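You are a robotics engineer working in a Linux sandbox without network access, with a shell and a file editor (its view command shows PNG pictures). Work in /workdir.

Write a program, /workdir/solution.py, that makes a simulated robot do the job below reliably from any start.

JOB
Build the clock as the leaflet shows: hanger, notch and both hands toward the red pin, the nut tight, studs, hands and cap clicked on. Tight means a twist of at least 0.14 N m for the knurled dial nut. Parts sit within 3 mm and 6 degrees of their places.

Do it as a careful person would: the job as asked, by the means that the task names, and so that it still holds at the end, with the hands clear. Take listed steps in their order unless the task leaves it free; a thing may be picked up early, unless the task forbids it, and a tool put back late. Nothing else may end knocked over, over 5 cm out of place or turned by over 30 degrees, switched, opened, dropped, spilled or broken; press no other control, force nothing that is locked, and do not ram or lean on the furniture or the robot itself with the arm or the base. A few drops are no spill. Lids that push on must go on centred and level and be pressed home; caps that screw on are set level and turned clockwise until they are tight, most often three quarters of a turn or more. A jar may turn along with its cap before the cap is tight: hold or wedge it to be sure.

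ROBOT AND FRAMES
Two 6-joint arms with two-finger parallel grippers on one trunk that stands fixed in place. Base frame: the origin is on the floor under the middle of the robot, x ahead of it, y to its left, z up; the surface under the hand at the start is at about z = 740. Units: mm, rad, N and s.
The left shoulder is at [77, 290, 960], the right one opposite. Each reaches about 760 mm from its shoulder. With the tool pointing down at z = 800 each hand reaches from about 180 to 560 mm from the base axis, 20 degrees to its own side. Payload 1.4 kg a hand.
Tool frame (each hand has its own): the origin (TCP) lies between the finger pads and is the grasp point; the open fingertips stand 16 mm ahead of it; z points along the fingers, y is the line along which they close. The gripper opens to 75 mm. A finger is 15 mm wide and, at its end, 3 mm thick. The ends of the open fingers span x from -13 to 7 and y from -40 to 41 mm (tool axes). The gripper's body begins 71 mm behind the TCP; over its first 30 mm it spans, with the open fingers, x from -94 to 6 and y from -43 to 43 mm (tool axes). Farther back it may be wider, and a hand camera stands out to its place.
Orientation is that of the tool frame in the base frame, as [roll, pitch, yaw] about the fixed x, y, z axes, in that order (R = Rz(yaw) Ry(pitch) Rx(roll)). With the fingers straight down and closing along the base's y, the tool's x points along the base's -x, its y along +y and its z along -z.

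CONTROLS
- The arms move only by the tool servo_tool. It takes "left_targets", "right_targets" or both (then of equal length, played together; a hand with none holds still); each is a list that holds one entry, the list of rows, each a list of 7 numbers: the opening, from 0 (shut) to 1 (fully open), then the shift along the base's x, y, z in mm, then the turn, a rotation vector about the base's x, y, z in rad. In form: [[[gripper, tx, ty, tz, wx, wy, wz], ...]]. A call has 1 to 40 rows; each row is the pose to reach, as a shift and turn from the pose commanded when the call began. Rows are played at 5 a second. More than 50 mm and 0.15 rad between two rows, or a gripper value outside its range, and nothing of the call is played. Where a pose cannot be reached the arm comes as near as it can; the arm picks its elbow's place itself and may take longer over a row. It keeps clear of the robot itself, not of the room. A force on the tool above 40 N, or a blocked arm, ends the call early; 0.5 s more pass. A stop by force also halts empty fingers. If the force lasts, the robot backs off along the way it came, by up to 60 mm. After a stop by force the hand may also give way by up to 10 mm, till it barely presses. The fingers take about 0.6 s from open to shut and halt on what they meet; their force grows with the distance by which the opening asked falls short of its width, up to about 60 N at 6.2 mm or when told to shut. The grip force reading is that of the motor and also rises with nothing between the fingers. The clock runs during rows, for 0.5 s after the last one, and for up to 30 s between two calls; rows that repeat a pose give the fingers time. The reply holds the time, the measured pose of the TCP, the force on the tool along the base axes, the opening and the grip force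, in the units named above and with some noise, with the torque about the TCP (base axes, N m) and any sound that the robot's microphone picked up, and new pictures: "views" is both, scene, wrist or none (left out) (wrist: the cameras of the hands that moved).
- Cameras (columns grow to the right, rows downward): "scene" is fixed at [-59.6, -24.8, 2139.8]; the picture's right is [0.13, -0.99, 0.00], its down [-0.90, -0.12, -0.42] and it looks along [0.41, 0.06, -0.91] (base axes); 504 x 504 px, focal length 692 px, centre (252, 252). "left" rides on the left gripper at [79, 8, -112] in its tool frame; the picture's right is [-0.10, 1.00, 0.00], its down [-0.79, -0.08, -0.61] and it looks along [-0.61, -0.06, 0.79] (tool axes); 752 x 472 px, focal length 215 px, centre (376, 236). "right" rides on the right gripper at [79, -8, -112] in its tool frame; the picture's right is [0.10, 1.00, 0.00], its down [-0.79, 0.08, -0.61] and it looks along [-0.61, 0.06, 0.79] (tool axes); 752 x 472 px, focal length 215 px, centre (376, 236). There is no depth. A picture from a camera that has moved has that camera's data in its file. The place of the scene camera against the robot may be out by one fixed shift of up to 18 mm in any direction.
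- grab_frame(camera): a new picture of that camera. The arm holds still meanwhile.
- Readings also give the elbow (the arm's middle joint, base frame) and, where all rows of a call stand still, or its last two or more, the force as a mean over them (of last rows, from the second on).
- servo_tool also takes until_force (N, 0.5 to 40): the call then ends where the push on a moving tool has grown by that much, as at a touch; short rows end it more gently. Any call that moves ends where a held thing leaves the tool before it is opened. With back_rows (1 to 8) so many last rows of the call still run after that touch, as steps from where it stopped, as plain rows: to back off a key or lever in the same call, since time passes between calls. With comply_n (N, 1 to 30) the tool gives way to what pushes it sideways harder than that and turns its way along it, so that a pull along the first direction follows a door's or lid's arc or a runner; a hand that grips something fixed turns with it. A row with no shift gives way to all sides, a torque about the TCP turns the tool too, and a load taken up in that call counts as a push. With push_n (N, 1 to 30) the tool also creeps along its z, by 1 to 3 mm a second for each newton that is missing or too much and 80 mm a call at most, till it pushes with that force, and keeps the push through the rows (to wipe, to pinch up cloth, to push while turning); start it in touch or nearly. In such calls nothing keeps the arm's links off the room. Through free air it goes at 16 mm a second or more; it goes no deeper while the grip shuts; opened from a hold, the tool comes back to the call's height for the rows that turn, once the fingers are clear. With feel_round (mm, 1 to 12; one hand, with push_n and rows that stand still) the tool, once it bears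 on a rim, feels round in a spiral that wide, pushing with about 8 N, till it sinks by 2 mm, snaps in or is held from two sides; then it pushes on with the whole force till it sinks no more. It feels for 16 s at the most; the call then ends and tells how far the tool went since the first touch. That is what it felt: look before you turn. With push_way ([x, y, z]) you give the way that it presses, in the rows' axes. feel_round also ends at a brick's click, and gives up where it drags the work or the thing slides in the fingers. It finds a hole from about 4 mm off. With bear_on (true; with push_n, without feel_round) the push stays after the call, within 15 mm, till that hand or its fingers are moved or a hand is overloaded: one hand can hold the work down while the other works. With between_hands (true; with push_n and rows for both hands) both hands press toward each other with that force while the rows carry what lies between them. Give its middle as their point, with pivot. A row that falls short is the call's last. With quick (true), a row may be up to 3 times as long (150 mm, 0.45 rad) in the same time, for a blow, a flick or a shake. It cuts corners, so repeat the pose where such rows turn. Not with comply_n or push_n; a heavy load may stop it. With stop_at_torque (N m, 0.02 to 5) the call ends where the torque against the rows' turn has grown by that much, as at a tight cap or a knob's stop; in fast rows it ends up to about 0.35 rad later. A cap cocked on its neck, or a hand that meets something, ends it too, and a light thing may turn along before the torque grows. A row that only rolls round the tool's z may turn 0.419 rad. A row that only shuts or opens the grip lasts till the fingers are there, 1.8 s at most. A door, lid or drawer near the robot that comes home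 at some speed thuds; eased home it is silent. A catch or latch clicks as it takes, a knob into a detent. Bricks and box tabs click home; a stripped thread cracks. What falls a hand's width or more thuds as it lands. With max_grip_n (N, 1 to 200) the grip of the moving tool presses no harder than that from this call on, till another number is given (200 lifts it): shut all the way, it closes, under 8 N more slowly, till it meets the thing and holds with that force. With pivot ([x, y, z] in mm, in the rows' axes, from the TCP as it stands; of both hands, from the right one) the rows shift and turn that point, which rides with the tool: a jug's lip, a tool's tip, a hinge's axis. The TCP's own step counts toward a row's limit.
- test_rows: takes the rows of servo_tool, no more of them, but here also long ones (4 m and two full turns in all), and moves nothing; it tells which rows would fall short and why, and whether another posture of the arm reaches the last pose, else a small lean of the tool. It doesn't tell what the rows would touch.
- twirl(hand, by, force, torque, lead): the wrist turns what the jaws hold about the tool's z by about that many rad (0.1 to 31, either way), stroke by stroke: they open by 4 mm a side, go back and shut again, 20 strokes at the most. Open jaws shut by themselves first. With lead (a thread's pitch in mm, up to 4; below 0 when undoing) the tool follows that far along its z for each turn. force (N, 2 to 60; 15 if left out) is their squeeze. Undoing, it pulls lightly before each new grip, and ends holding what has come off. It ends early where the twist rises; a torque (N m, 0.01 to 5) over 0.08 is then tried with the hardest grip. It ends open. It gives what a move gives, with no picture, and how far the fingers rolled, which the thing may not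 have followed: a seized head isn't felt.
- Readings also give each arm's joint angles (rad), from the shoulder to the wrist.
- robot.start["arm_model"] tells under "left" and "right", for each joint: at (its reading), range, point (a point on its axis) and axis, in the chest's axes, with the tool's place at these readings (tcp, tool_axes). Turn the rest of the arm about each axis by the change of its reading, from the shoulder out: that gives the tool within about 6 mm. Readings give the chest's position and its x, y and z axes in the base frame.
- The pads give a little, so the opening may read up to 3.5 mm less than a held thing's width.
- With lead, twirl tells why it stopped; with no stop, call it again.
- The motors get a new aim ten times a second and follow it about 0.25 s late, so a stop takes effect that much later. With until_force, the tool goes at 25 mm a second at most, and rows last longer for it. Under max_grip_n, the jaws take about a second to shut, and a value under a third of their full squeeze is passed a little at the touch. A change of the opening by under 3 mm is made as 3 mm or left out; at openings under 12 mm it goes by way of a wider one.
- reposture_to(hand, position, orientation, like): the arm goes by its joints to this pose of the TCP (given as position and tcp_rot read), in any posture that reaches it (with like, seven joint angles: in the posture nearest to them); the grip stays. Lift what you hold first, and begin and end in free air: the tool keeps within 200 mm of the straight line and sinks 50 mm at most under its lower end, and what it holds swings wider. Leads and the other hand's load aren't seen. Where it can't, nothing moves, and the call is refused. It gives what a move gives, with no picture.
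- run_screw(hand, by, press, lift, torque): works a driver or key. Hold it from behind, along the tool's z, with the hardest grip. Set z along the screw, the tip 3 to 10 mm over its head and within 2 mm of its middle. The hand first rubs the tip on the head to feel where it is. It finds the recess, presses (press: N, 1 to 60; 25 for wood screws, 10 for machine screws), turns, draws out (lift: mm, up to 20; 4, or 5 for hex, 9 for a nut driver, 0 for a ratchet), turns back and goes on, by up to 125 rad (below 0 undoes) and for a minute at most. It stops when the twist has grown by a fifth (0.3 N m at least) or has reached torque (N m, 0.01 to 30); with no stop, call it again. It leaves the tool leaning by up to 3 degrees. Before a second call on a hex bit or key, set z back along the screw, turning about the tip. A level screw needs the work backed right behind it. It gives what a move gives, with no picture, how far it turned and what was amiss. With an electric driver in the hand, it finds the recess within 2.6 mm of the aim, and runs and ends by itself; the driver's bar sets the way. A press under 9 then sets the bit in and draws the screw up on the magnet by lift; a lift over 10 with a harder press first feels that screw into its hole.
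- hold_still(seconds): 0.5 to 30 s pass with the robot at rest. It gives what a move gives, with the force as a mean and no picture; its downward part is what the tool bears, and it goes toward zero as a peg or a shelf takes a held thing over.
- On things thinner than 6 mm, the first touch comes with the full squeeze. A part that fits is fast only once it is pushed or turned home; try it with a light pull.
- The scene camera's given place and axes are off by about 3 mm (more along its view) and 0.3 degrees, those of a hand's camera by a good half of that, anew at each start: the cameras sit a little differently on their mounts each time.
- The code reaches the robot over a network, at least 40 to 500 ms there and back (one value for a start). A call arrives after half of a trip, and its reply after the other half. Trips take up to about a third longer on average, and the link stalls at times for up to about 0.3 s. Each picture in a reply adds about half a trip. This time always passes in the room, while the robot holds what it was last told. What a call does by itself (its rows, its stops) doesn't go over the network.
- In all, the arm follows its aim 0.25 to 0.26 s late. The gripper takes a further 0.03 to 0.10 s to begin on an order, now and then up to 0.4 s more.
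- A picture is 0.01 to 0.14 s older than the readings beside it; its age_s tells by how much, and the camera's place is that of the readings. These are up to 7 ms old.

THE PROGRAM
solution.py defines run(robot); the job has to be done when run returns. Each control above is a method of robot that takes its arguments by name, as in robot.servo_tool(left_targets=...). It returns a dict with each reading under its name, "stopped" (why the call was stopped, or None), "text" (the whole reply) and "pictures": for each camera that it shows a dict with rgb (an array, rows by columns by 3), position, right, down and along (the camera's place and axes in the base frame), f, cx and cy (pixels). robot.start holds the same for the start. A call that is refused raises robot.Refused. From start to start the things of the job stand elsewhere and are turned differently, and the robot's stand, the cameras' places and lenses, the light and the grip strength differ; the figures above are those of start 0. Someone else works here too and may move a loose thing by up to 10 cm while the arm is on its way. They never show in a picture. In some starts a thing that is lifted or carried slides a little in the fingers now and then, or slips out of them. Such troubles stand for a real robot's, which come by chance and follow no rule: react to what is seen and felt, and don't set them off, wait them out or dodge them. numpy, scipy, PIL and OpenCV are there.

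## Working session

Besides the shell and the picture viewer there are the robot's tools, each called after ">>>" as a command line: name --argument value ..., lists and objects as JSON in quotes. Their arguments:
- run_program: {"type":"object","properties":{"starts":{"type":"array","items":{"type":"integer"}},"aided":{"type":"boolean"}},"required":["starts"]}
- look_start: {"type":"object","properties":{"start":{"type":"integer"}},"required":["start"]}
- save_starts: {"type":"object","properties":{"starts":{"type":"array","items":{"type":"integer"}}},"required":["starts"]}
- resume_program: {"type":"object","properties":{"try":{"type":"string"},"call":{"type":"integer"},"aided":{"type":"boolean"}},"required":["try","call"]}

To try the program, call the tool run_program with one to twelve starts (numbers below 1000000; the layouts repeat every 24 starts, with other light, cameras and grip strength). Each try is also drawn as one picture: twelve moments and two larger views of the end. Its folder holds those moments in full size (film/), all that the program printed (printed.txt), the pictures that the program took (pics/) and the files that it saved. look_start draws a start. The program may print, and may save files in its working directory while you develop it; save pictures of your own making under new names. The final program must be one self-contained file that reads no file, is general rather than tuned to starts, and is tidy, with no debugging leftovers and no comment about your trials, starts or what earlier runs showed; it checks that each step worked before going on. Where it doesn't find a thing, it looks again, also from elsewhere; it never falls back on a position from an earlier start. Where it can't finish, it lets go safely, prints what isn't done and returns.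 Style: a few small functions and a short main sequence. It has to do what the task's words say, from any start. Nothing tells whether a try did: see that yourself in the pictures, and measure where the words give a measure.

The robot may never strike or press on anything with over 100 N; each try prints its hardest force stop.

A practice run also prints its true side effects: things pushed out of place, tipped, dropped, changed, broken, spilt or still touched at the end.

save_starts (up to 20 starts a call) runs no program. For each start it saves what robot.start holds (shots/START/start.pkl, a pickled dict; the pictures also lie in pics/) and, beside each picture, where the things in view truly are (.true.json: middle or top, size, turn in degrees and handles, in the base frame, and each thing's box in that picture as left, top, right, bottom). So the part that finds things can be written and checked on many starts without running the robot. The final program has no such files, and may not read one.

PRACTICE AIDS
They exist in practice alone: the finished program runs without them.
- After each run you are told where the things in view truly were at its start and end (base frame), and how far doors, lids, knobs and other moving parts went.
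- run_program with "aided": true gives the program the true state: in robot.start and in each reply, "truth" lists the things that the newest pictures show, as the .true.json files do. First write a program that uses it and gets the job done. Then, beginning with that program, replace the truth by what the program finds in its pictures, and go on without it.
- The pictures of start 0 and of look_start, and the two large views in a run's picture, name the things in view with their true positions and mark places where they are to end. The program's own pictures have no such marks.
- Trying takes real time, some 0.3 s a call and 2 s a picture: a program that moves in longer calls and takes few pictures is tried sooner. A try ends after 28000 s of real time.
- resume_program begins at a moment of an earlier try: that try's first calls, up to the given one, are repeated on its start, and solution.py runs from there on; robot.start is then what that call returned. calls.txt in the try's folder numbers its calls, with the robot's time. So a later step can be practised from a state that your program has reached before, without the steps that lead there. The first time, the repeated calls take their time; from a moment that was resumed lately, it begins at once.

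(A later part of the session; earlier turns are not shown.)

```bash
cd /workdir; ls; ls w; cat w/exp.py; cat solution.py
```

```text
pics
runs
shots
solution.py
start0
w
D0.pkl
__pycache__
a.png
cal0.pkl
cal0.py
cal1.py
cal16.pkl
cal2.py
cal3.py
cal7.pkl
devarm.py
exp.py
fing0.py
geo0.py
kin.py
kin0.py
lay.py
leaf.png
mont.py
rect.py
scenes0.png
scenes1.png
scenes2.png
scenes3.png
st_a.pkl
st_b.pkl
st_c.pkl
st_d.pkl
st_e.pkl
st_f.pkl
st_g.pkl
st_h.pkl
st_i.pkl
st_j.pkl
st_k0.pkl
st_k1.pkl
st_k10.pkl
st_k11.pkl
st_k2.pkl
st_k3.pkl
st_k4.pkl
st_k5.pkl
st_k6.pkl
st_k7.pkl
st_k8.pkl
st_k9.pkl
st_l.pkl
st_m.pkl
t1.py
t2.py
t3.py
t4.py
t5.py
t6.py
t7.py
views0.pkl
import sys,os,pickle
sys.path.insert(0,'/workdir/w')
from kin import *
from cal1 import grav,MOUNT
np.set_printoptions(precision=1,suppress=True,linewidth=200)
D=pickle.load(open('/workdir/w/D0.pkl','rb'))
def rv(w): return Rot.from_rotvec(w).as_matrix()
BAND=np.array([3,7,5,4,3,3])*1e-3
K=np.array([80,80,80,10,10,10.])
N=[0];S={}
class Arm:
    def __init__(s,robot,h):
        s.r=robot;s.h=h;s.d=D[h];s.b=np.array([60,300. if h=='left' else -300.,960]);s.B=rv([*s.d['baser'],0])
        s.read(robot.start);s.cp,s.cR=s.rp,s.rR;s.g=s.op/75
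    def read(s,o):
        h=s.h;s.o=o;s.rp=np.array(o[h+'_position']);s.rR=rpy(o[h+'_tcp_rot']);s.q=ik(h,s.rp,s.rR)[0];s.p,s.R=s.true(s.q);s.op=o[h+'_opening']
        s.F=np.array(o.get(h+'_mean force',o[h+'_force']));s.T=np.array(o[h+'_torque'])
    def true(s,q):
        d=s.d;p,R=fk(s.h,q+d['off']+d['g']*grav(s.h,q));return s.B@(p-s.b)+s.b+d['base'],s.B@R
    def solve(s,p,R):
        d=s.d;q,m=ik(s.h,s.B.T@(p-s.b-d['base'])+s.b,s.B.T@R)
        q=q-d['off']-d['g']*grav(s.h,q-d['off'])
        assert m>1 and abs(q[3])<1.53 and abs(q[4])<1.53 and abs(q[5])<2.05,(p,q,m)
        return q
    def play(s,Q,g=None,**k):
        if g is not None:s.g=g/75
        for i in range(0,len(Q),40):
            P=[fk(s.h,q) for q in Q[i:i+40]]
            rows=[[s.g,*(a-s.cp),*Rot.from_matrix(b@s.cR.T).as_rotvec()] for a,b in P]
            o=s.r.servo_tool(**{s.h+'_targets':[rows]},**k);N[0]+=1
            s.cp,s.cR=P[-1];s.read(o)
            extra=[l for l in o['text'].split('\n') if l.split(':')[0] not in o and not l.startswith('stops so')]
            open('text.txt','a').write(f'--- {N[0]} {s.h} cmd {s.cp}\n'+o['text']+'\n')
            if extra:print('   >>',extra)
            assert 'out of reach' not in o['text'],o['text']
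            if 'commanded pose is now' in o['text']:s.cp,s.cR=s.rp,s.rR;break
        return o
    @property
    def qc(s): return ik(s.h,s.cp,s.cR)[0]
    def go(s,p,R,g=None,step=25,hold=2,comp=True,**k):
        p=np.array(p,float);q=s.solve(p,R)
        if comp:q=q+BAND*np.clip((q-s.q)/.004,-1,1)
        p1,R1=fk(s.h,q);d=p1-s.cp;w=Rot.from_matrix(R1@s.cR.T).as_rotvec()
        n=int(max(1,np.ceil(np.linalg.norm(d)/step),np.ceil(np.linalg.norm(w)/.1)))
        q0=s.qc
        if np.linalg.norm(w)>.3:n=int(n*1.3);Q=[q0+(q-q0)*i/n for i in range(1,n+1)]
        else:Q=[ik(s.h,s.cp+d*i/n,rv(w*i/n)@s.cR)[0] for i in range(1,n+1)]
        return s.play(Q+[q]*hold,g,**k)
    def fine(s,p,R,tol=.5,ztol=2,n=8,**k):
        s.go(p,R,**k)
        for i in range(n):
            e=s.p-p
            assert np.linalg.norm(e)<12,e
            if np.hypot(*e[:2])<tol and abs(e[2])<ztol:break
            dq=s.solve(np.array(p,float),R)-s.q
            if abs(e[2])<ztol:
                J=s.jac()[:2][:,[3,4]]
                dq=np.zeros(6);dq[[3,4]]=np.linalg.solve(J,-e[:2])
            mv=abs(dq)>.001
            qc=np.where(mv,s.q+dq+BAND*np.sign(dq),s.qc)
            qc=np.where(mv&((qc-s.qc)*np.sign(dq)<.001),s.qc+.001*np.sign(dq),qc)
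            s.play([qc]*2)
        print('fine',i,s.p-p)
    def jac(s):
        p,R,J=chain(s.h,s.q);return np.array([np.r_[np.cross(a,p-o),a] for o,a,_ in J]).T
    def push(s,F,hold=2,q=None,**k):
        q=s.q if q is None else q
        qc=q+s.jac()[:3].T@np.array(F)/1000/K
        q0=s.qc;n=int(np.ceil(np.linalg.norm(fk(s.h,qc)[0]-s.cp)/5))+1
        return s.play([q0+(qc-q0)*i/n for i in range(1,n+1)]+[qc]*hold,**k)
    def grip(s,g,**k):
        o=s.play([s.qc]*6,g,**k);print('grip',s.op,o[s.h+'_finger_force']);return o
    def cam(s):
        d=s.d;mp=np.array(MOUNT[s.h][0]);mR=Rot.from_rotvec(MOUNT[s.h][1],degrees=True).as_matrix()
        return s.R@mR@rv(d['mr']),s.p+s.R@(mp+d['mp'])
    def snap(s):
        o=s.r.grab_frame(camera=s.h);N[0]+=1;return o
    def camto(s,c,yaw,tilt,roll=0,**k):
        R=orient(yaw,tilt,roll);p=np.array(c)-R@[79,8 if s.h=='left' else -8,-112];return s.go(p,R,**k)
    def lookat(s,t,az,el,dist,**k):
        # camera at azimuth az (heading), elevation el, target on optical axis - 25deg
        c=np.array(t)-dist*np.array([np.cos(np.radians(el))*np.cos(np.radians(az)),np.cos(np.radians(el))*np.sin(np.radians(az)),-np.sin(np.radians(el))])
        return s.camto(c,az,90-el-38+20,**k)
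def truth(o,*names):
    for t in o.get('truth',[]):
        if any(n in t['name'] for n in names):print('   truth',t['name'],t['centre'],t['yaw'],t['tilt'],{k:v for k,v in t.items() if k not in('name','centre','yaw','tilt','size','box','foot_top_z')})
def store(name,*arms):
    pickle.dump([(a.cp,a.cR,a.g) for a in arms]+[N[0],dict(S)],open(f'/workdir/w/st_{name}.pkl','wb'));print('== stored',name,'at call',N[0])
def restore(name,*arms):
    V=pickle.load(open(f'/workdir/w/st_{name}.pkl','rb'))
    for a,v in zip(arms,V):a.cp,a.cR,a.g=v
    N[0]=V[2] if len(V)>2 else 47
    if len(V)>3:S.update(V[3])
Z=np.array([0,0,1.])
def tcp(pt,R,g=(0,0,10)): return np.array(pt,float)-R@g

def where(o,name,near=None):
    T=[t for t in o['truth'] if name in t['name']]
    if near is not None:T.sort(key=lambda t:np.linalg.norm(np.array(t['centre'][:2])-near[:2]))
    t=T[0];c=np.array(t['centre'],float)
    if 'move' in name:a=np.radians(t['yaw']+90);c[:2]-=11*np.array([np.cos(a),np.sin(a)])
    return c,t['yaw']
def pick(A,name,near,z,yaw,tilt,op,g=(0,0,10),force=200,touch=False,off=(0,0,0),shut=0):
    R=orient(yaw,tilt);S=np.array([*near[:2],z],float)
    A.go(tcp(S+100*Z,R,g),R,g=op)
    for i in range(4):
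        A.go(tcp(S+45*Z,R,g),R);c,a=where(A.snap(),name,S);c[2]=z
        if np.linalg.norm(c-S)<3:
            S=c+off;A.fine(tcp(S+(3 if touch else 0)*Z,R,g),R,step=8,n=4,tol=.8,ztol=1.2)
            c,a=where(A.snap(),name,S);c[2]=z
            if np.linalg.norm(c-S)<4:break
            A.go(tcp(S+60*Z,R,g),R)
        S=c
    if touch:
        A.go(tcp(S-3*Z,R,g),R,step=3,hold=3);print('touch',A.p+A.R@g-S,A.F)
    A.grip(shut,**({'max_grip_n':force} if force else {}));g=A.R.T@(S-A.p);print('g',g);A.snap()
    A.go(tcp(S+60*Z,R,g),R,step=15);truth(A.snap(),name);print('opening',A.op)
    return g,a
def up(A,h=60): A.go(A.p+h*Z,A.R,step=15)
def peck(A,pt,R,g,top,low,step=2.5,**k):
    """lift to top, go over pt, descend to low"""
    cur=A.p+A.R@g
    zs=[(cur[:2],top),(pt,top),(pt,top)]+[(pt,z) for z in np.linspace(top,low,int(np.ceil((top-low)/step))+1)[1:]]+[(pt,low)]*2
    Q=[A.solve(tcp([*xy,z],R,g),R) for xy,z in zs]
    if cur[2]<top-8:Q=[A.solve(tcp([*cur[:2],(top+cur[2])/2],R,g),R)]+Q
    A.play(Q,**k);return A.p+A.R@g
def pecks(A,J,R,g,top,low,n,rad,seed=0):
    rng=np.random.default_rng(seed);out=[]
    for i in range(n):
        d=rng.uniform(-rad,rad,2);e=peck(A,J[:2]+d,R,g,J[2]+top,J[2]+low)-J
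        print('peck',d,'->',e,'F',A.F,'rot',np.degrees(Rot.from_matrix(A.R@R.T).as_rotvec()));out.append(np.r_[d,e])
    return np.array(out)
import sys
sys.path.insert(0,'/workdir/w')
from exp import *
def run(robot):
    L=Arm(robot,'left');Rr=Arm(robot,'right');restore('k11',L,Rr)
    L.go(L.p,L.R);L.grip(32);up(L,80);L.go([420,0,880],orient(-40,25));store('l',L,Rr)
    g,a=pick(L,'stud',[412,-64],749.5,-42,25,34,g=(4,0,14),force=200)
    R=orient(-30,25);J=np.array([454,50,799.5])
    L.go(tcp([412,-64,850],R,g),R);L.go(tcp(J+30*Z,R,g),R);L.go(tcp(J+14*Z,R,g),R);o=L.snap();c,a=where(o,'stud',J);print(c);c[2]+=2.5;g=L.R.T@(c-L.p);print(g)
    S['g']=g;store('m',L,Rr)
    pecks(L,J,R,g,10,-3,30,2.5)
    truth(L.snap(),'stud')
```

```bash
cd /workdir; cat w/kin.py; cat w/cal0.py; cat w/cal1.py; cat w/cal2.py; cat w/mont.py; cat w/rect.py; cat w/lay.py
```

```text
import numpy as np
from scipy.spatial.transform import Rotation as Rot
def rx(a): c,s=np.cos(a),np.sin(a); return np.array([[1,0,0],[0,c,-s],[0,s,c]])
def ry(a): c,s=np.cos(a),np.sin(a); return np.array([[c,0,s],[0,1,0],[-s,0,c]])
def rz(a): c,s=np.cos(a),np.sin(a); return np.array([[c,-s,0],[s,c,0],[0,0,1]])
FL=np.array([[0,0,1],[0,1,0],[-1,0,0.]])
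def toq(h,j):
    s=1 if h=='right' else -1
    return np.array([s*j[0],j[1],j[3]-np.pi/2,j[4],-s*(j[5]-np.pi/2),s*j[6]])
def chain(h,q):
    p=np.array([60,300. if h=='left' else -300.,960]);R=np.eye(3);out=[]
    for rot,ax,a,l in zip((rz,ry,ry,ry,rz,rx),(2,1,1,1,2,0),q,((20,0,0),(0,0,264),(245,0,60),(74,0,0),(0,0,0),(166.3,0,-44))):
        R=R@rot(a);out.append((p,R[:,ax],R));p=p+R@l
    return p,R@FL,out
def fk(h,q): return chain(h,q)[:2]
def ik(h,p,R):
    R6=R@FL.T;w=p-R6@[166.3,0,-44]-[60,300. if h=='left' else -300.,960]
    az=np.arctan2(w[1],w[0]);M=rz(-az)@R6
    b=np.arcsin(np.clip(M[1,0],-1,1));pit=np.arctan2(-M[2,0],M[0,0]);c=np.arctan2(-M[1,2],M[1,1])
    x=np.hypot(w[0],w[1])-20-74*np.cos(pit);z=w[2]+74*np.sin(pit)
    l2=np.hypot(245,60);d=np.hypot(x,z)
    e=np.arccos(np.clip((d*d-264**2-l2**2)/(2*264*l2),-1,1))
    sh=np.arctan2(x,z)-np.arctan2(l2*np.sin(e),264+l2*np.cos(e))
    el=e-np.arctan2(245,60)
    return np.array([az,sh,el,pit-sh-el,b,c]),264+l2-d
def orient(yaw,tilt,roll=0):
    return rz(np.radians(yaw))@ry(np.pi-np.radians(tilt))@rz(np.radians(roll))
def rpy(v): return Rot.from_euler('xyz',v).as_matrix()
import pickle,sys,json
sys.path.insert(0,'w')
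from kin import *
import cv2
from scipy.optimize import least_squares
np.set_printoptions(precision=2,suppress=True,linewidth=200)
def chroma(rgb):
    l=np.log(cv2.GaussianBlur(rgb.astype('f4'),(0,0),.6)+4)
    c=np.dstack([l[...,0]-l[...,1],l[...,2]-l[...,1],l.mean(2)])
    v=c[::4,::4].reshape(-1,3);v=v[(v[:,0]<-.04)&(v[:,1]<-.1)&(v[:,0]>-.4)&(v[:,2]>3.9)]
    return c-np.median(v,0)
def blobs(rgb):
    c=chroma(rgb);out=[]
    m=((np.hypot(np.maximum(c[...,0],0),c[...,1])>.13)|(c[...,0]<-.2)|(c[...,2]<-1.1)).astype('u1')
    n,l,st,ce=cv2.connectedComponentsWithStats(m)
    f=rgb.astype('f4')
    for k in range(1,n):
        x,y,w,h,a=st[k]
        if a<15 or a>2500 or x<3 or y<3 or x+w>748 or y+h>468: continue
        sl=np.s_[y-3:y+h+3,x-3:x+w+3];b=(l[sl]==k)
        col=np.median(c[sl][b],0)
        kind='white' if col[1]>.08 and col[2]>-.2 and col[0]>.1 else 'brass' if col[1]<-.3 and col[0]<.62 else 'red' if col[0]>.6 and col[1]>-.3 else None
        if not kind: continue
        s=c[sl][...,:2]@(col[:2]/(col[:2]@col[:2]))
        up=cv2.resize(s*cv2.dilate(b.astype('u1'),np.ones((3,3))),None,fx=4,fy=4,interpolation=cv2.INTER_CUBIC)>.45
        pts=np.argwhere(up)[:,::-1].astype('f4');H=cv2.convexHull(pts);M=cv2.moments(H)
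        if M['m00']<10: continue
        out.append((kind,np.array([M['m10'],M['m01']])/M['m00']/4-.375+[x-3,y-3]))
    # dial holes
    teal=cv2.morphologyEx((c[...,0]<-.25).astype('u1'),cv2.MORPH_CLOSE,np.ones((15,15)))
    w=((c[...,0]>.1)&(c[...,2]>.1)&(c[...,1]>.05)).astype('u1')
    w2=cv2.morphologyEx(w,cv2.MORPH_CLOSE,np.ones((3,3)))
    n,l,st,ce=cv2.connectedComponentsWithStats(w2)
    for k in range(1,n):
        x,y,ww,h,a=st[k]
        if a<20 or a>1500 or x<3 or y<3 or x+ww>748 or y+h>468: continue
        sl=np.s_[y-3:y+h+3,x-3:x+ww+3];b=(l[sl]==k).astype('u1')
        ring=(cv2.dilate(b,np.ones((7,7)))>0)&(cv2.dilate(b,np.ones((3,3)))==0)
        H=cv2.convexHull(np.argwhere(b)[:,::-1].astype('i4'));hull=cv2.fillConvexPoly(np.zeros_like(b),H,1)
        ring&=hull==0
        if ring.sum()==0 or (c[sl][...,0][ring]<-.05).mean()<.75: continue
        inner=cv2.erode(hull,np.ones((3,3)))>0
        if inner.sum()<5: continue
        g=f[sl].mean(2);top=np.percentile(g[b>0],70);d=np.clip(top*.8-g,0,None)*inner
        if d.max()<.15*top: continue
        yy,xx=np.mgrid[:d.shape[0],:d.shape[1]]
        out.append(('hole',np.array([(xx*d).sum(),(yy*d).sum()])/d.sum()+[x-3,y-3]))
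    return out
def campose(P): return np.array([P['right'],P['down'],P['along']]).T,np.array(P['position'])
def ortho(R): u,_,v=np.linalg.svd(R);return u@v
def proj(R,p,X,f=215.2):
    c=(X-p)@R;return c[...,:2]/np.maximum(c[...,2:],1e-3)*f+[375.5,235.5]
def marks(truth):
    L=[]
    for t in truth:
        n=t['name'];c=np.array(t['centre'])
        if 'stud' in n:L.append(('white',[*c[:2],749.7]))
        if 'rubber' in n:L.append(('red',[*c[:2],741.5]))
        if 'brass' in n:L.append(('brass',[*c[:2],740.8]))
        if 'nut' in n:L.append(('brass',[*c[:2],744.5]))
        if 'cap' in n:L.append(('brass',[*c[:2],745]))
        if 'poured' in n:
            L.append(('hole',[*c[:2],798]))
            for k in range(4):a=np.radians(t['yaw']+90*k);L.append(('hole',[c[0]+60*np.cos(a),c[1]+60*np.sin(a),798]))
    return [k for k,_ in L],np.array([p for _,p in L])
def load(run):
    st,L=pickle.load(open(f'runs/{run}/log.pkl','rb'))
    T={(t['name'],tuple(t['centre'])):t for o in [st]+[l[3] for l in L] for t in o['truth']}
    K,X=marks(T.values());V=[];prev={}
    for h,p,R,o in L:
        q=ik(h,np.array(o[h+'_position']),rpy(o[h+'_tcp_rot']))[0]
        dq=q-prev.get(h,q);prev[h]=q
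        if not o.get('pictures'): continue
        P=o['pictures'][h];Rc,pc=campose(P);Rc=ortho(Rc)
        B=blobs(P['rgb'])
        rays=np.array([np.r_[(b[1]-[375.5,235.5])/215.2,1] for b in B]).reshape(-1,3);rays/=np.linalg.norm(rays,axis=1)[:,None]
        D=(X-pc)@Rc;D/=np.linalg.norm(D,axis=1)[:,None]
        cand=[(i,j) for i in range(len(B)) for j in range(len(X)) if B[i][0]==K[j] and rays[i]@D[j]>np.cos(.2)]
        best=[]
        for a in cand:
            for b in cand:
                if a[0]<b[0] and a[1]!=b[1]:
                    r=Rot.align_vectors(rays[[a[0],b[0]]],D[[a[1],b[1]]])[0]
                    if r.magnitude()>.2: continue
                    E=r.apply(D);g=[(i,j) for i,j in cand if rays[i]@E[j]>np.cos(.035)]
                    if len(g)>len(best):best=g
        Rt=rpy(o[h+'_tcp_rot']);pt=np.array(o[h+'_position'])
        V.append(dict(h=h,q=q,dq=dq,qc=ik(h,p,R)[0],Rc=Rc,pc=pc,m=[(B[i][1],j) for i,j in best] if len(best)>=3 else [],rgb=P['rgb'],B=B,mount=(Rt.T@Rc,Rt.T@(pc-pt)),op=o[h+'_opening']))
    return K,X,V
if __name__=='__main__':
  for s in (0,7,16):
    K,X,V=load(f'006_start{s}')
    pickle.dump((K,X,V),open(f'w/cal{s}.pkl','wb'))
    print(s,[len(v['m']) for v in V])
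    for h in('left','right'):
        M=np.array([np.r_[v['mount'][1],np.degrees(Rot.from_matrix(v['mount'][0]).as_rotvec())] for v in V if v['h']==h]);print(h,M.mean(0),M.std(0))
import sys;sys.path.insert(0,'w')
from cal0 import *
MASS=[(1,[0,0,132],1.2),(2,[122,0,60],.9),(3,[50,0,20],.45),(4,[30,0,0],.4),(5,[60,0,0],.6)]
def grav(h,q):
    p,R,J=chain(h,q);t=np.zeros(6)
    for k,c,m in MASS:
        x=J[k][0]+J[k][2]@c
        for j in range(k+1): t[j]+=np.cross((x-J[j][0])/1000,[0,0,-9.81*m])@J[j][1]
    return t
MOUNT={'left':([78.95,7.8,-112.7],[-28.44,-31.33,91.8]),'right':([79.4,-7.65,-112.2],[-30.58,-27.7,81.15])}
def fit(K,X,V,h,use,verbose=True):
    V=[v for v in V if v['h']==h and len(v['m'])>=3]
    for v in V: v['g']=grav(h,v['q'])
    mp=np.array(MOUNT[h][0]);mR=Rot.from_rotvec(MOUNT[h][1],degrees=True).as_matrix()
    groups={'off':(6,.05),'mp':(3,2.5),'mr':(3,.005),'g':(6,.02),'gs':(6,.01),'dq':(6,.01),'e':(6,.01),'sc':(6,.02),'base':(3,3),'baser':(2,.02),'sin':(12,.02)}
    sig=np.concatenate([np.full(groups[k][0],groups[k][1]) for k in use])
    def unpack(x):
        d={k:np.zeros(n) for k,(n,_) in groups.items()};i=0
        for k in use:n=groups[k][0];d[k]=x[i:i+n];i+=n
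        return d,x[i:].reshape(-1,3)
    def pose(d,v):
        dq=d['off']+d['g']*v['g']+d['gs']*np.tanh(v['g']/.05)+d['dq']*np.tanh(v['dq']/.02)+d['e']*np.clip((v['qc']-v['q'])/.01,-1,1)+d['sc']*v['q']+d['sin'][:6]*np.sin(v['q'])+d['sin'][6:]*np.cos(v['q'])
        p,R=fk(h,v['q']+dq);B=Rot.from_rotvec([*d['baser'],0]).as_matrix();o=chain(h,v['q'])[2][0][0];p=B@(p-o)+o+d['base'];R=B@R
        return R@mR@Rot.from_rotvec(d['mr']).as_matrix(),p+R@(mp+d['mp'])
    def res(x,raw=False):
        d,dX=unpack(x);r=[]
        for v in V:
            R,p=pose(d,v);j=[m[1] for m in v['m']]
            r.append(proj(R,p,(X+dX)[j])-np.array([m[0] for m in v['m']]))
        if raw:return r
        r=np.concatenate(r);e=np.linalg.norm(r,axis=1)[:,None]/.4;r=r/.4*np.sqrt(np.log1p(e*e/4)*4+1e-12)/(e+1e-6)
        return np.r_[r.ravel(),x[:len(sig)]/sig,dX.ravel()/.5]
    x=least_squares(res,np.zeros(len(sig)+X.size),x_scale=np.r_[sig,np.full(X.size,.5)],max_nfev=40).x
    d,dX=unpack(x);r=res(x,True);e=np.linalg.norm(np.concatenate(r),axis=1)
    print(h,use,'median %.2f p90 %.2f'%(np.median(e),np.percentile(e,90)))
    if verbose:
        for k in use: print('    ',k,d[k] if k in('mp','base') else np.degrees(d[k]))
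    return d,dX,r,V,pose
if __name__=='__main__':
  for s in (0,7,16):
    K,X,V=pickle.load(open(f'w/cal{s}.pkl','rb'))
    for h in('left','right'):
        fit(K,X,V,h,['off','mp','mr'],False)
        fit(K,X,V,h,['off','mp','mr','g'])
        fit(K,X,V,h,['off','mp','mr','g','gs','dq','e','sc','base','baser'])
import os;os.environ['OMP_NUM_THREADS']='1';os.environ['OPENBLAS_NUM_THREADS']='1'
import sys;sys.path.insert(0,'w')
from cal1 import *
AX=np.eye(3)[[2,1,1,1,2,0]];LK=np.array([(20,0,0),(0,0,264),(245,0,60),(74,0,0),(0,0,0),(166.3,0,-44.)])
def rv(w): return Rot.from_rotvec(w).as_matrix()
G={'off':(6,.04),'mp':(3,2.5),'mr':(3,.004),'g':(6,.015),'gs':(6,.01),'dq':(6,.005),'e':(6,.005),'sc':(6,.02),'base':(3,10),'baser':(2,.02),'sin':(12,.02),'len':(18,2.),'tw':(18,.01),'g4':(1,.015),'gs4':(1,.01),'ls':(1,.02),'bend':(1,.005)}
def fit(K,X,V,h,use,verbose=True,xs=.4):
    V=[v for v in V if v['h']==h and len(v['m'])>=3]
    Q=np.array([v['q'] for v in V]);g=np.array([grav(h,q) for q in Q]);DQ=np.array([v['dq'] for v in V]);E=np.array([v['qc'] for v in V])-Q
    vi=np.array([i for i,v in enumerate(V) for m in v['m']]);xi=np.array([m[1] for v in V for m in v['m']]);uv=np.array([m[0] for v in V for m in v['m']])
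    mp=np.array(MOUNT[h][0]);mR=Rot.from_rotvec(MOUNT[h][1],degrees=True).as_matrix()
    sig=np.concatenate([np.full(*G[k]) for k in use])
    def unpack(x):
        d={k:np.zeros(n) for k,(n,_) in G.items()};i=0
        for k in use:n=G[k][0];d[k]=x[i:i+n];i+=n
        return d,x[i:].reshape(-1,3)
    def pose(d):
        q=Q+d['off']+d['g']*g+d['gs']*np.tanh(g/.05)+d['dq']*np.tanh(DQ/.02)+d['e']*np.clip(E/.01,-1,1)+d['sc']*Q+d['sin'][:6]*np.sin(Q)+d['sin'][6:]*np.cos(Q)
        q[:,3]+=d['g4']*g[:,3]+d['gs4']*np.tanh(g[:,3]/.05)
        R=rv([*d['baser'],0])[None];p=np.array([60,300. if h=='left' else -300.,960])+d['base']
        for j in range(6):
            R=R@rv(q[:,j,None]*AX[j]);p=p+R@(LK[j]*(1+d['ls'])+d['len'][3*j:3*j+3]);R=R@rv(d['tw'][3*j:3*j+3])
        R=R@FL
        return R@mR@rv(d['mr']),p+R@(mp+d['mp'])
    def raw(x):
        d,dX=unpack(x);R,p=pose(d);c=np.einsum('ni,nij->nj',(X+dX)[xi]-p[vi],R[vi])
        return c[:,:2]/c[:,2:]*215.2+[375.5,235.5]-uv
    def res(x):
        r=raw(x);e=np.linalg.norm(r,axis=1)[:,None]/.3;r=r/.3*np.sqrt(np.log1p(e*e/4)*4+1e-12)/(e+1e-6)
        return np.r_[r.ravel(),x[:len(sig)]/sig,x[len(sig):]/xs]
    x=np.zeros(len(sig)+X.size);sc=np.r_[sig,np.full(X.size,.5)]
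    x=least_squares(lambda x:np.r_[raw(x).ravel()/2,x/sc],x,x_scale=sc,loss='soft_l1',max_nfev=10).x
    o=least_squares(res,x,x_scale=sc,max_nfev=30);x=o.x
    d,dX=unpack(x);r=raw(x);e=np.linalg.norm(r,axis=1)
    if verbose is not None: print(h,use,'cost %.0f median %.2f p90 %.2f'%(o.cost,np.median(e),np.percentile(e,90)))
    if verbose:
        print('    ',*[f"{k} {d[k] if k in('mp','base','len','ls') else np.degrees(d[k])}" for k in use])
    return dict(d=d,dX=dX,r=r,V=V,pose=pose(d),cost=o.cost,e=e,vi=vi,xi=xi)
if __name__=='__main__':
  D={s:pickle.load(open(f'w/cal{s}.pkl','rb')) for s in (0,7,16)}
  b=['off','mp','mr','base','baser']
  for use in [b,b+['g'],b+['g4'],b+['gs4'],b+['g','gs'],b+['g','dq'],b+['g','e'],b+['g','sc'],b+['g','sin'],b+['g','len'],b+['g','tw'],b+['g','gs','dq'],b+['g','gs','dq','len','tw','sin']]:
    F=[fit(*D[s],h,use,None) for s in D for h in('left','right')]
    print(use[5:],[int(f['cost']) for f in F],[round(float(np.median(f['e'])),2) for f in F])
import sys
from PIL import Image, ImageDraw
def mont(files,out,cols=2,crop=None,scale=1):
    ims=[]
    for f in files:
        im=Image.open(f).convert('RGB')
        if crop: im=im.crop(crop)
        if scale!=1: im=im.resize((int(im.width*scale),int(im.height*scale)),Image.BICUBIC)
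        ImageDraw.Draw(im).text((3,3),f.split('/')[-1][:-4],fill=(255,255,0))
        ims.append(im)
    w=max(i.width for i in ims);h=max(i.height for i in ims)
    M=Image.new('RGB',(w*min(cols,len(ims)),h*((len(ims)+cols-1)//cols)))
    for k,i in enumerate(ims): M.paste(i,(k%cols*w,k//cols*h))
    M.save(out)
if __name__=='__main__':
    import argparse
    a=argparse.ArgumentParser();a.add_argument('f',nargs='+');a.add_argument('-o',default='w/a.png');a.add_argument('-c',type=int,default=2);a.add_argument('-b');a.add_argument('-s',type=float,default=1)
    a=a.parse_args()
    mont(a.f,a.o,a.c,tuple(map(int,a.b.split(','))) if a.b else None,a.s)
import sys;sys.path.insert(0,'w')
from cal0 import *
from PIL import Image
VS={v['name']:v for v in pickle.load(open('w/views0.pkl','rb'))}
def rect(v,o,ex,ey,rx_,ry_,s,grid=10):
    a=np.arange(rx_[0],rx_[1],1/s);b=np.arange(ry_[1],ry_[0],-1/s)
    A,B=np.meshgrid(a,b);P=np.array(o)+A[...,None]*np.array(ex)+B[...,None]*np.array(ey)
    uv=proj(v['R'],v['p'],P).astype('f4');im=cv2.remap(v['rgb'],uv[...,0],uv[...,1],cv2.INTER_CUBIC)
    ov=im.copy()
    for g in np.arange(np.ceil(rx_[0]/grid)*grid,rx_[1],grid):
        x=int(round((g-rx_[0])*s));cv2.line(ov,(x,0),(x,im.shape[0]),(255,255,255),1)
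    for g in np.arange(np.ceil(ry_[0]/grid)*grid,ry_[1],grid):
        y=int(round((ry_[1]-g)*s));cv2.line(ov,(0,y),(im.shape[1],y),(255,255,255),1)
    im=cv2.addWeighted(im,.8,ov,.2,0)
    for g in np.arange(np.ceil(rx_[0]/grid/2)*grid*2,rx_[1],grid*2): cv2.putText(im,'%g'%g,(int((g-rx_[0])*s),im.shape[0]-3),0,.4,(255,255,0))
    for g in np.arange(np.ceil(ry_[0]/grid/2)*grid*2,ry_[1],grid*2): cv2.putText(im,'%g'%g,(0,int((ry_[1]-g)*s)),0,.4,(255,255,0))
    cv2.putText(im,v['name'],(40,12),0,.45,(0,255,255))
    return im
def save(ims,c=2,f='w/a.png'):
    h=max(i.shape[0] for i in ims);w=max(i.shape[1] for i in ims)
    ims=[np.pad(i,((0,h-i.shape[0]),(0,w-i.shape[1]),(0,0))) for i in ims]
    while len(ims)%c: ims.append(ims[0]*0)
    Image.fromarray(np.vstack([np.hstack(ims[i:i+c]) for i in range(0,len(ims),c)])).save(f)
import pickle, numpy as np, json,sys
np.set_printoptions(precision=1,suppress=True,linewidth=200)
for i in map(int,sys.argv[1:]):
    s=pickle.load(open(f'shots/{i}/start.pkl','rb'))
    T={}
    for c in ['scene','left','right']:
        for t in json.load(open(f'shots/{i}/pics/000_{c}.true.json'))['things']:
            T[(t['name'],tuple(t['centre']))]=t
    print(i,i%24,'L',s['left_position'],'R',s['right_position'],'cam',s['pictures']['scene']['position'],s['pictures']['scene']['f'])
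    print('    ', ' '.join('%s(%d,%d,%d|%d%s)'%(''.join(w[:3] for w in k[0].split()[-2:]),*k[1],t['yaw'],'' if not t['tilt'] else ' TILT%d'%t['tilt']) for k,t in sorted(T.items())))
```

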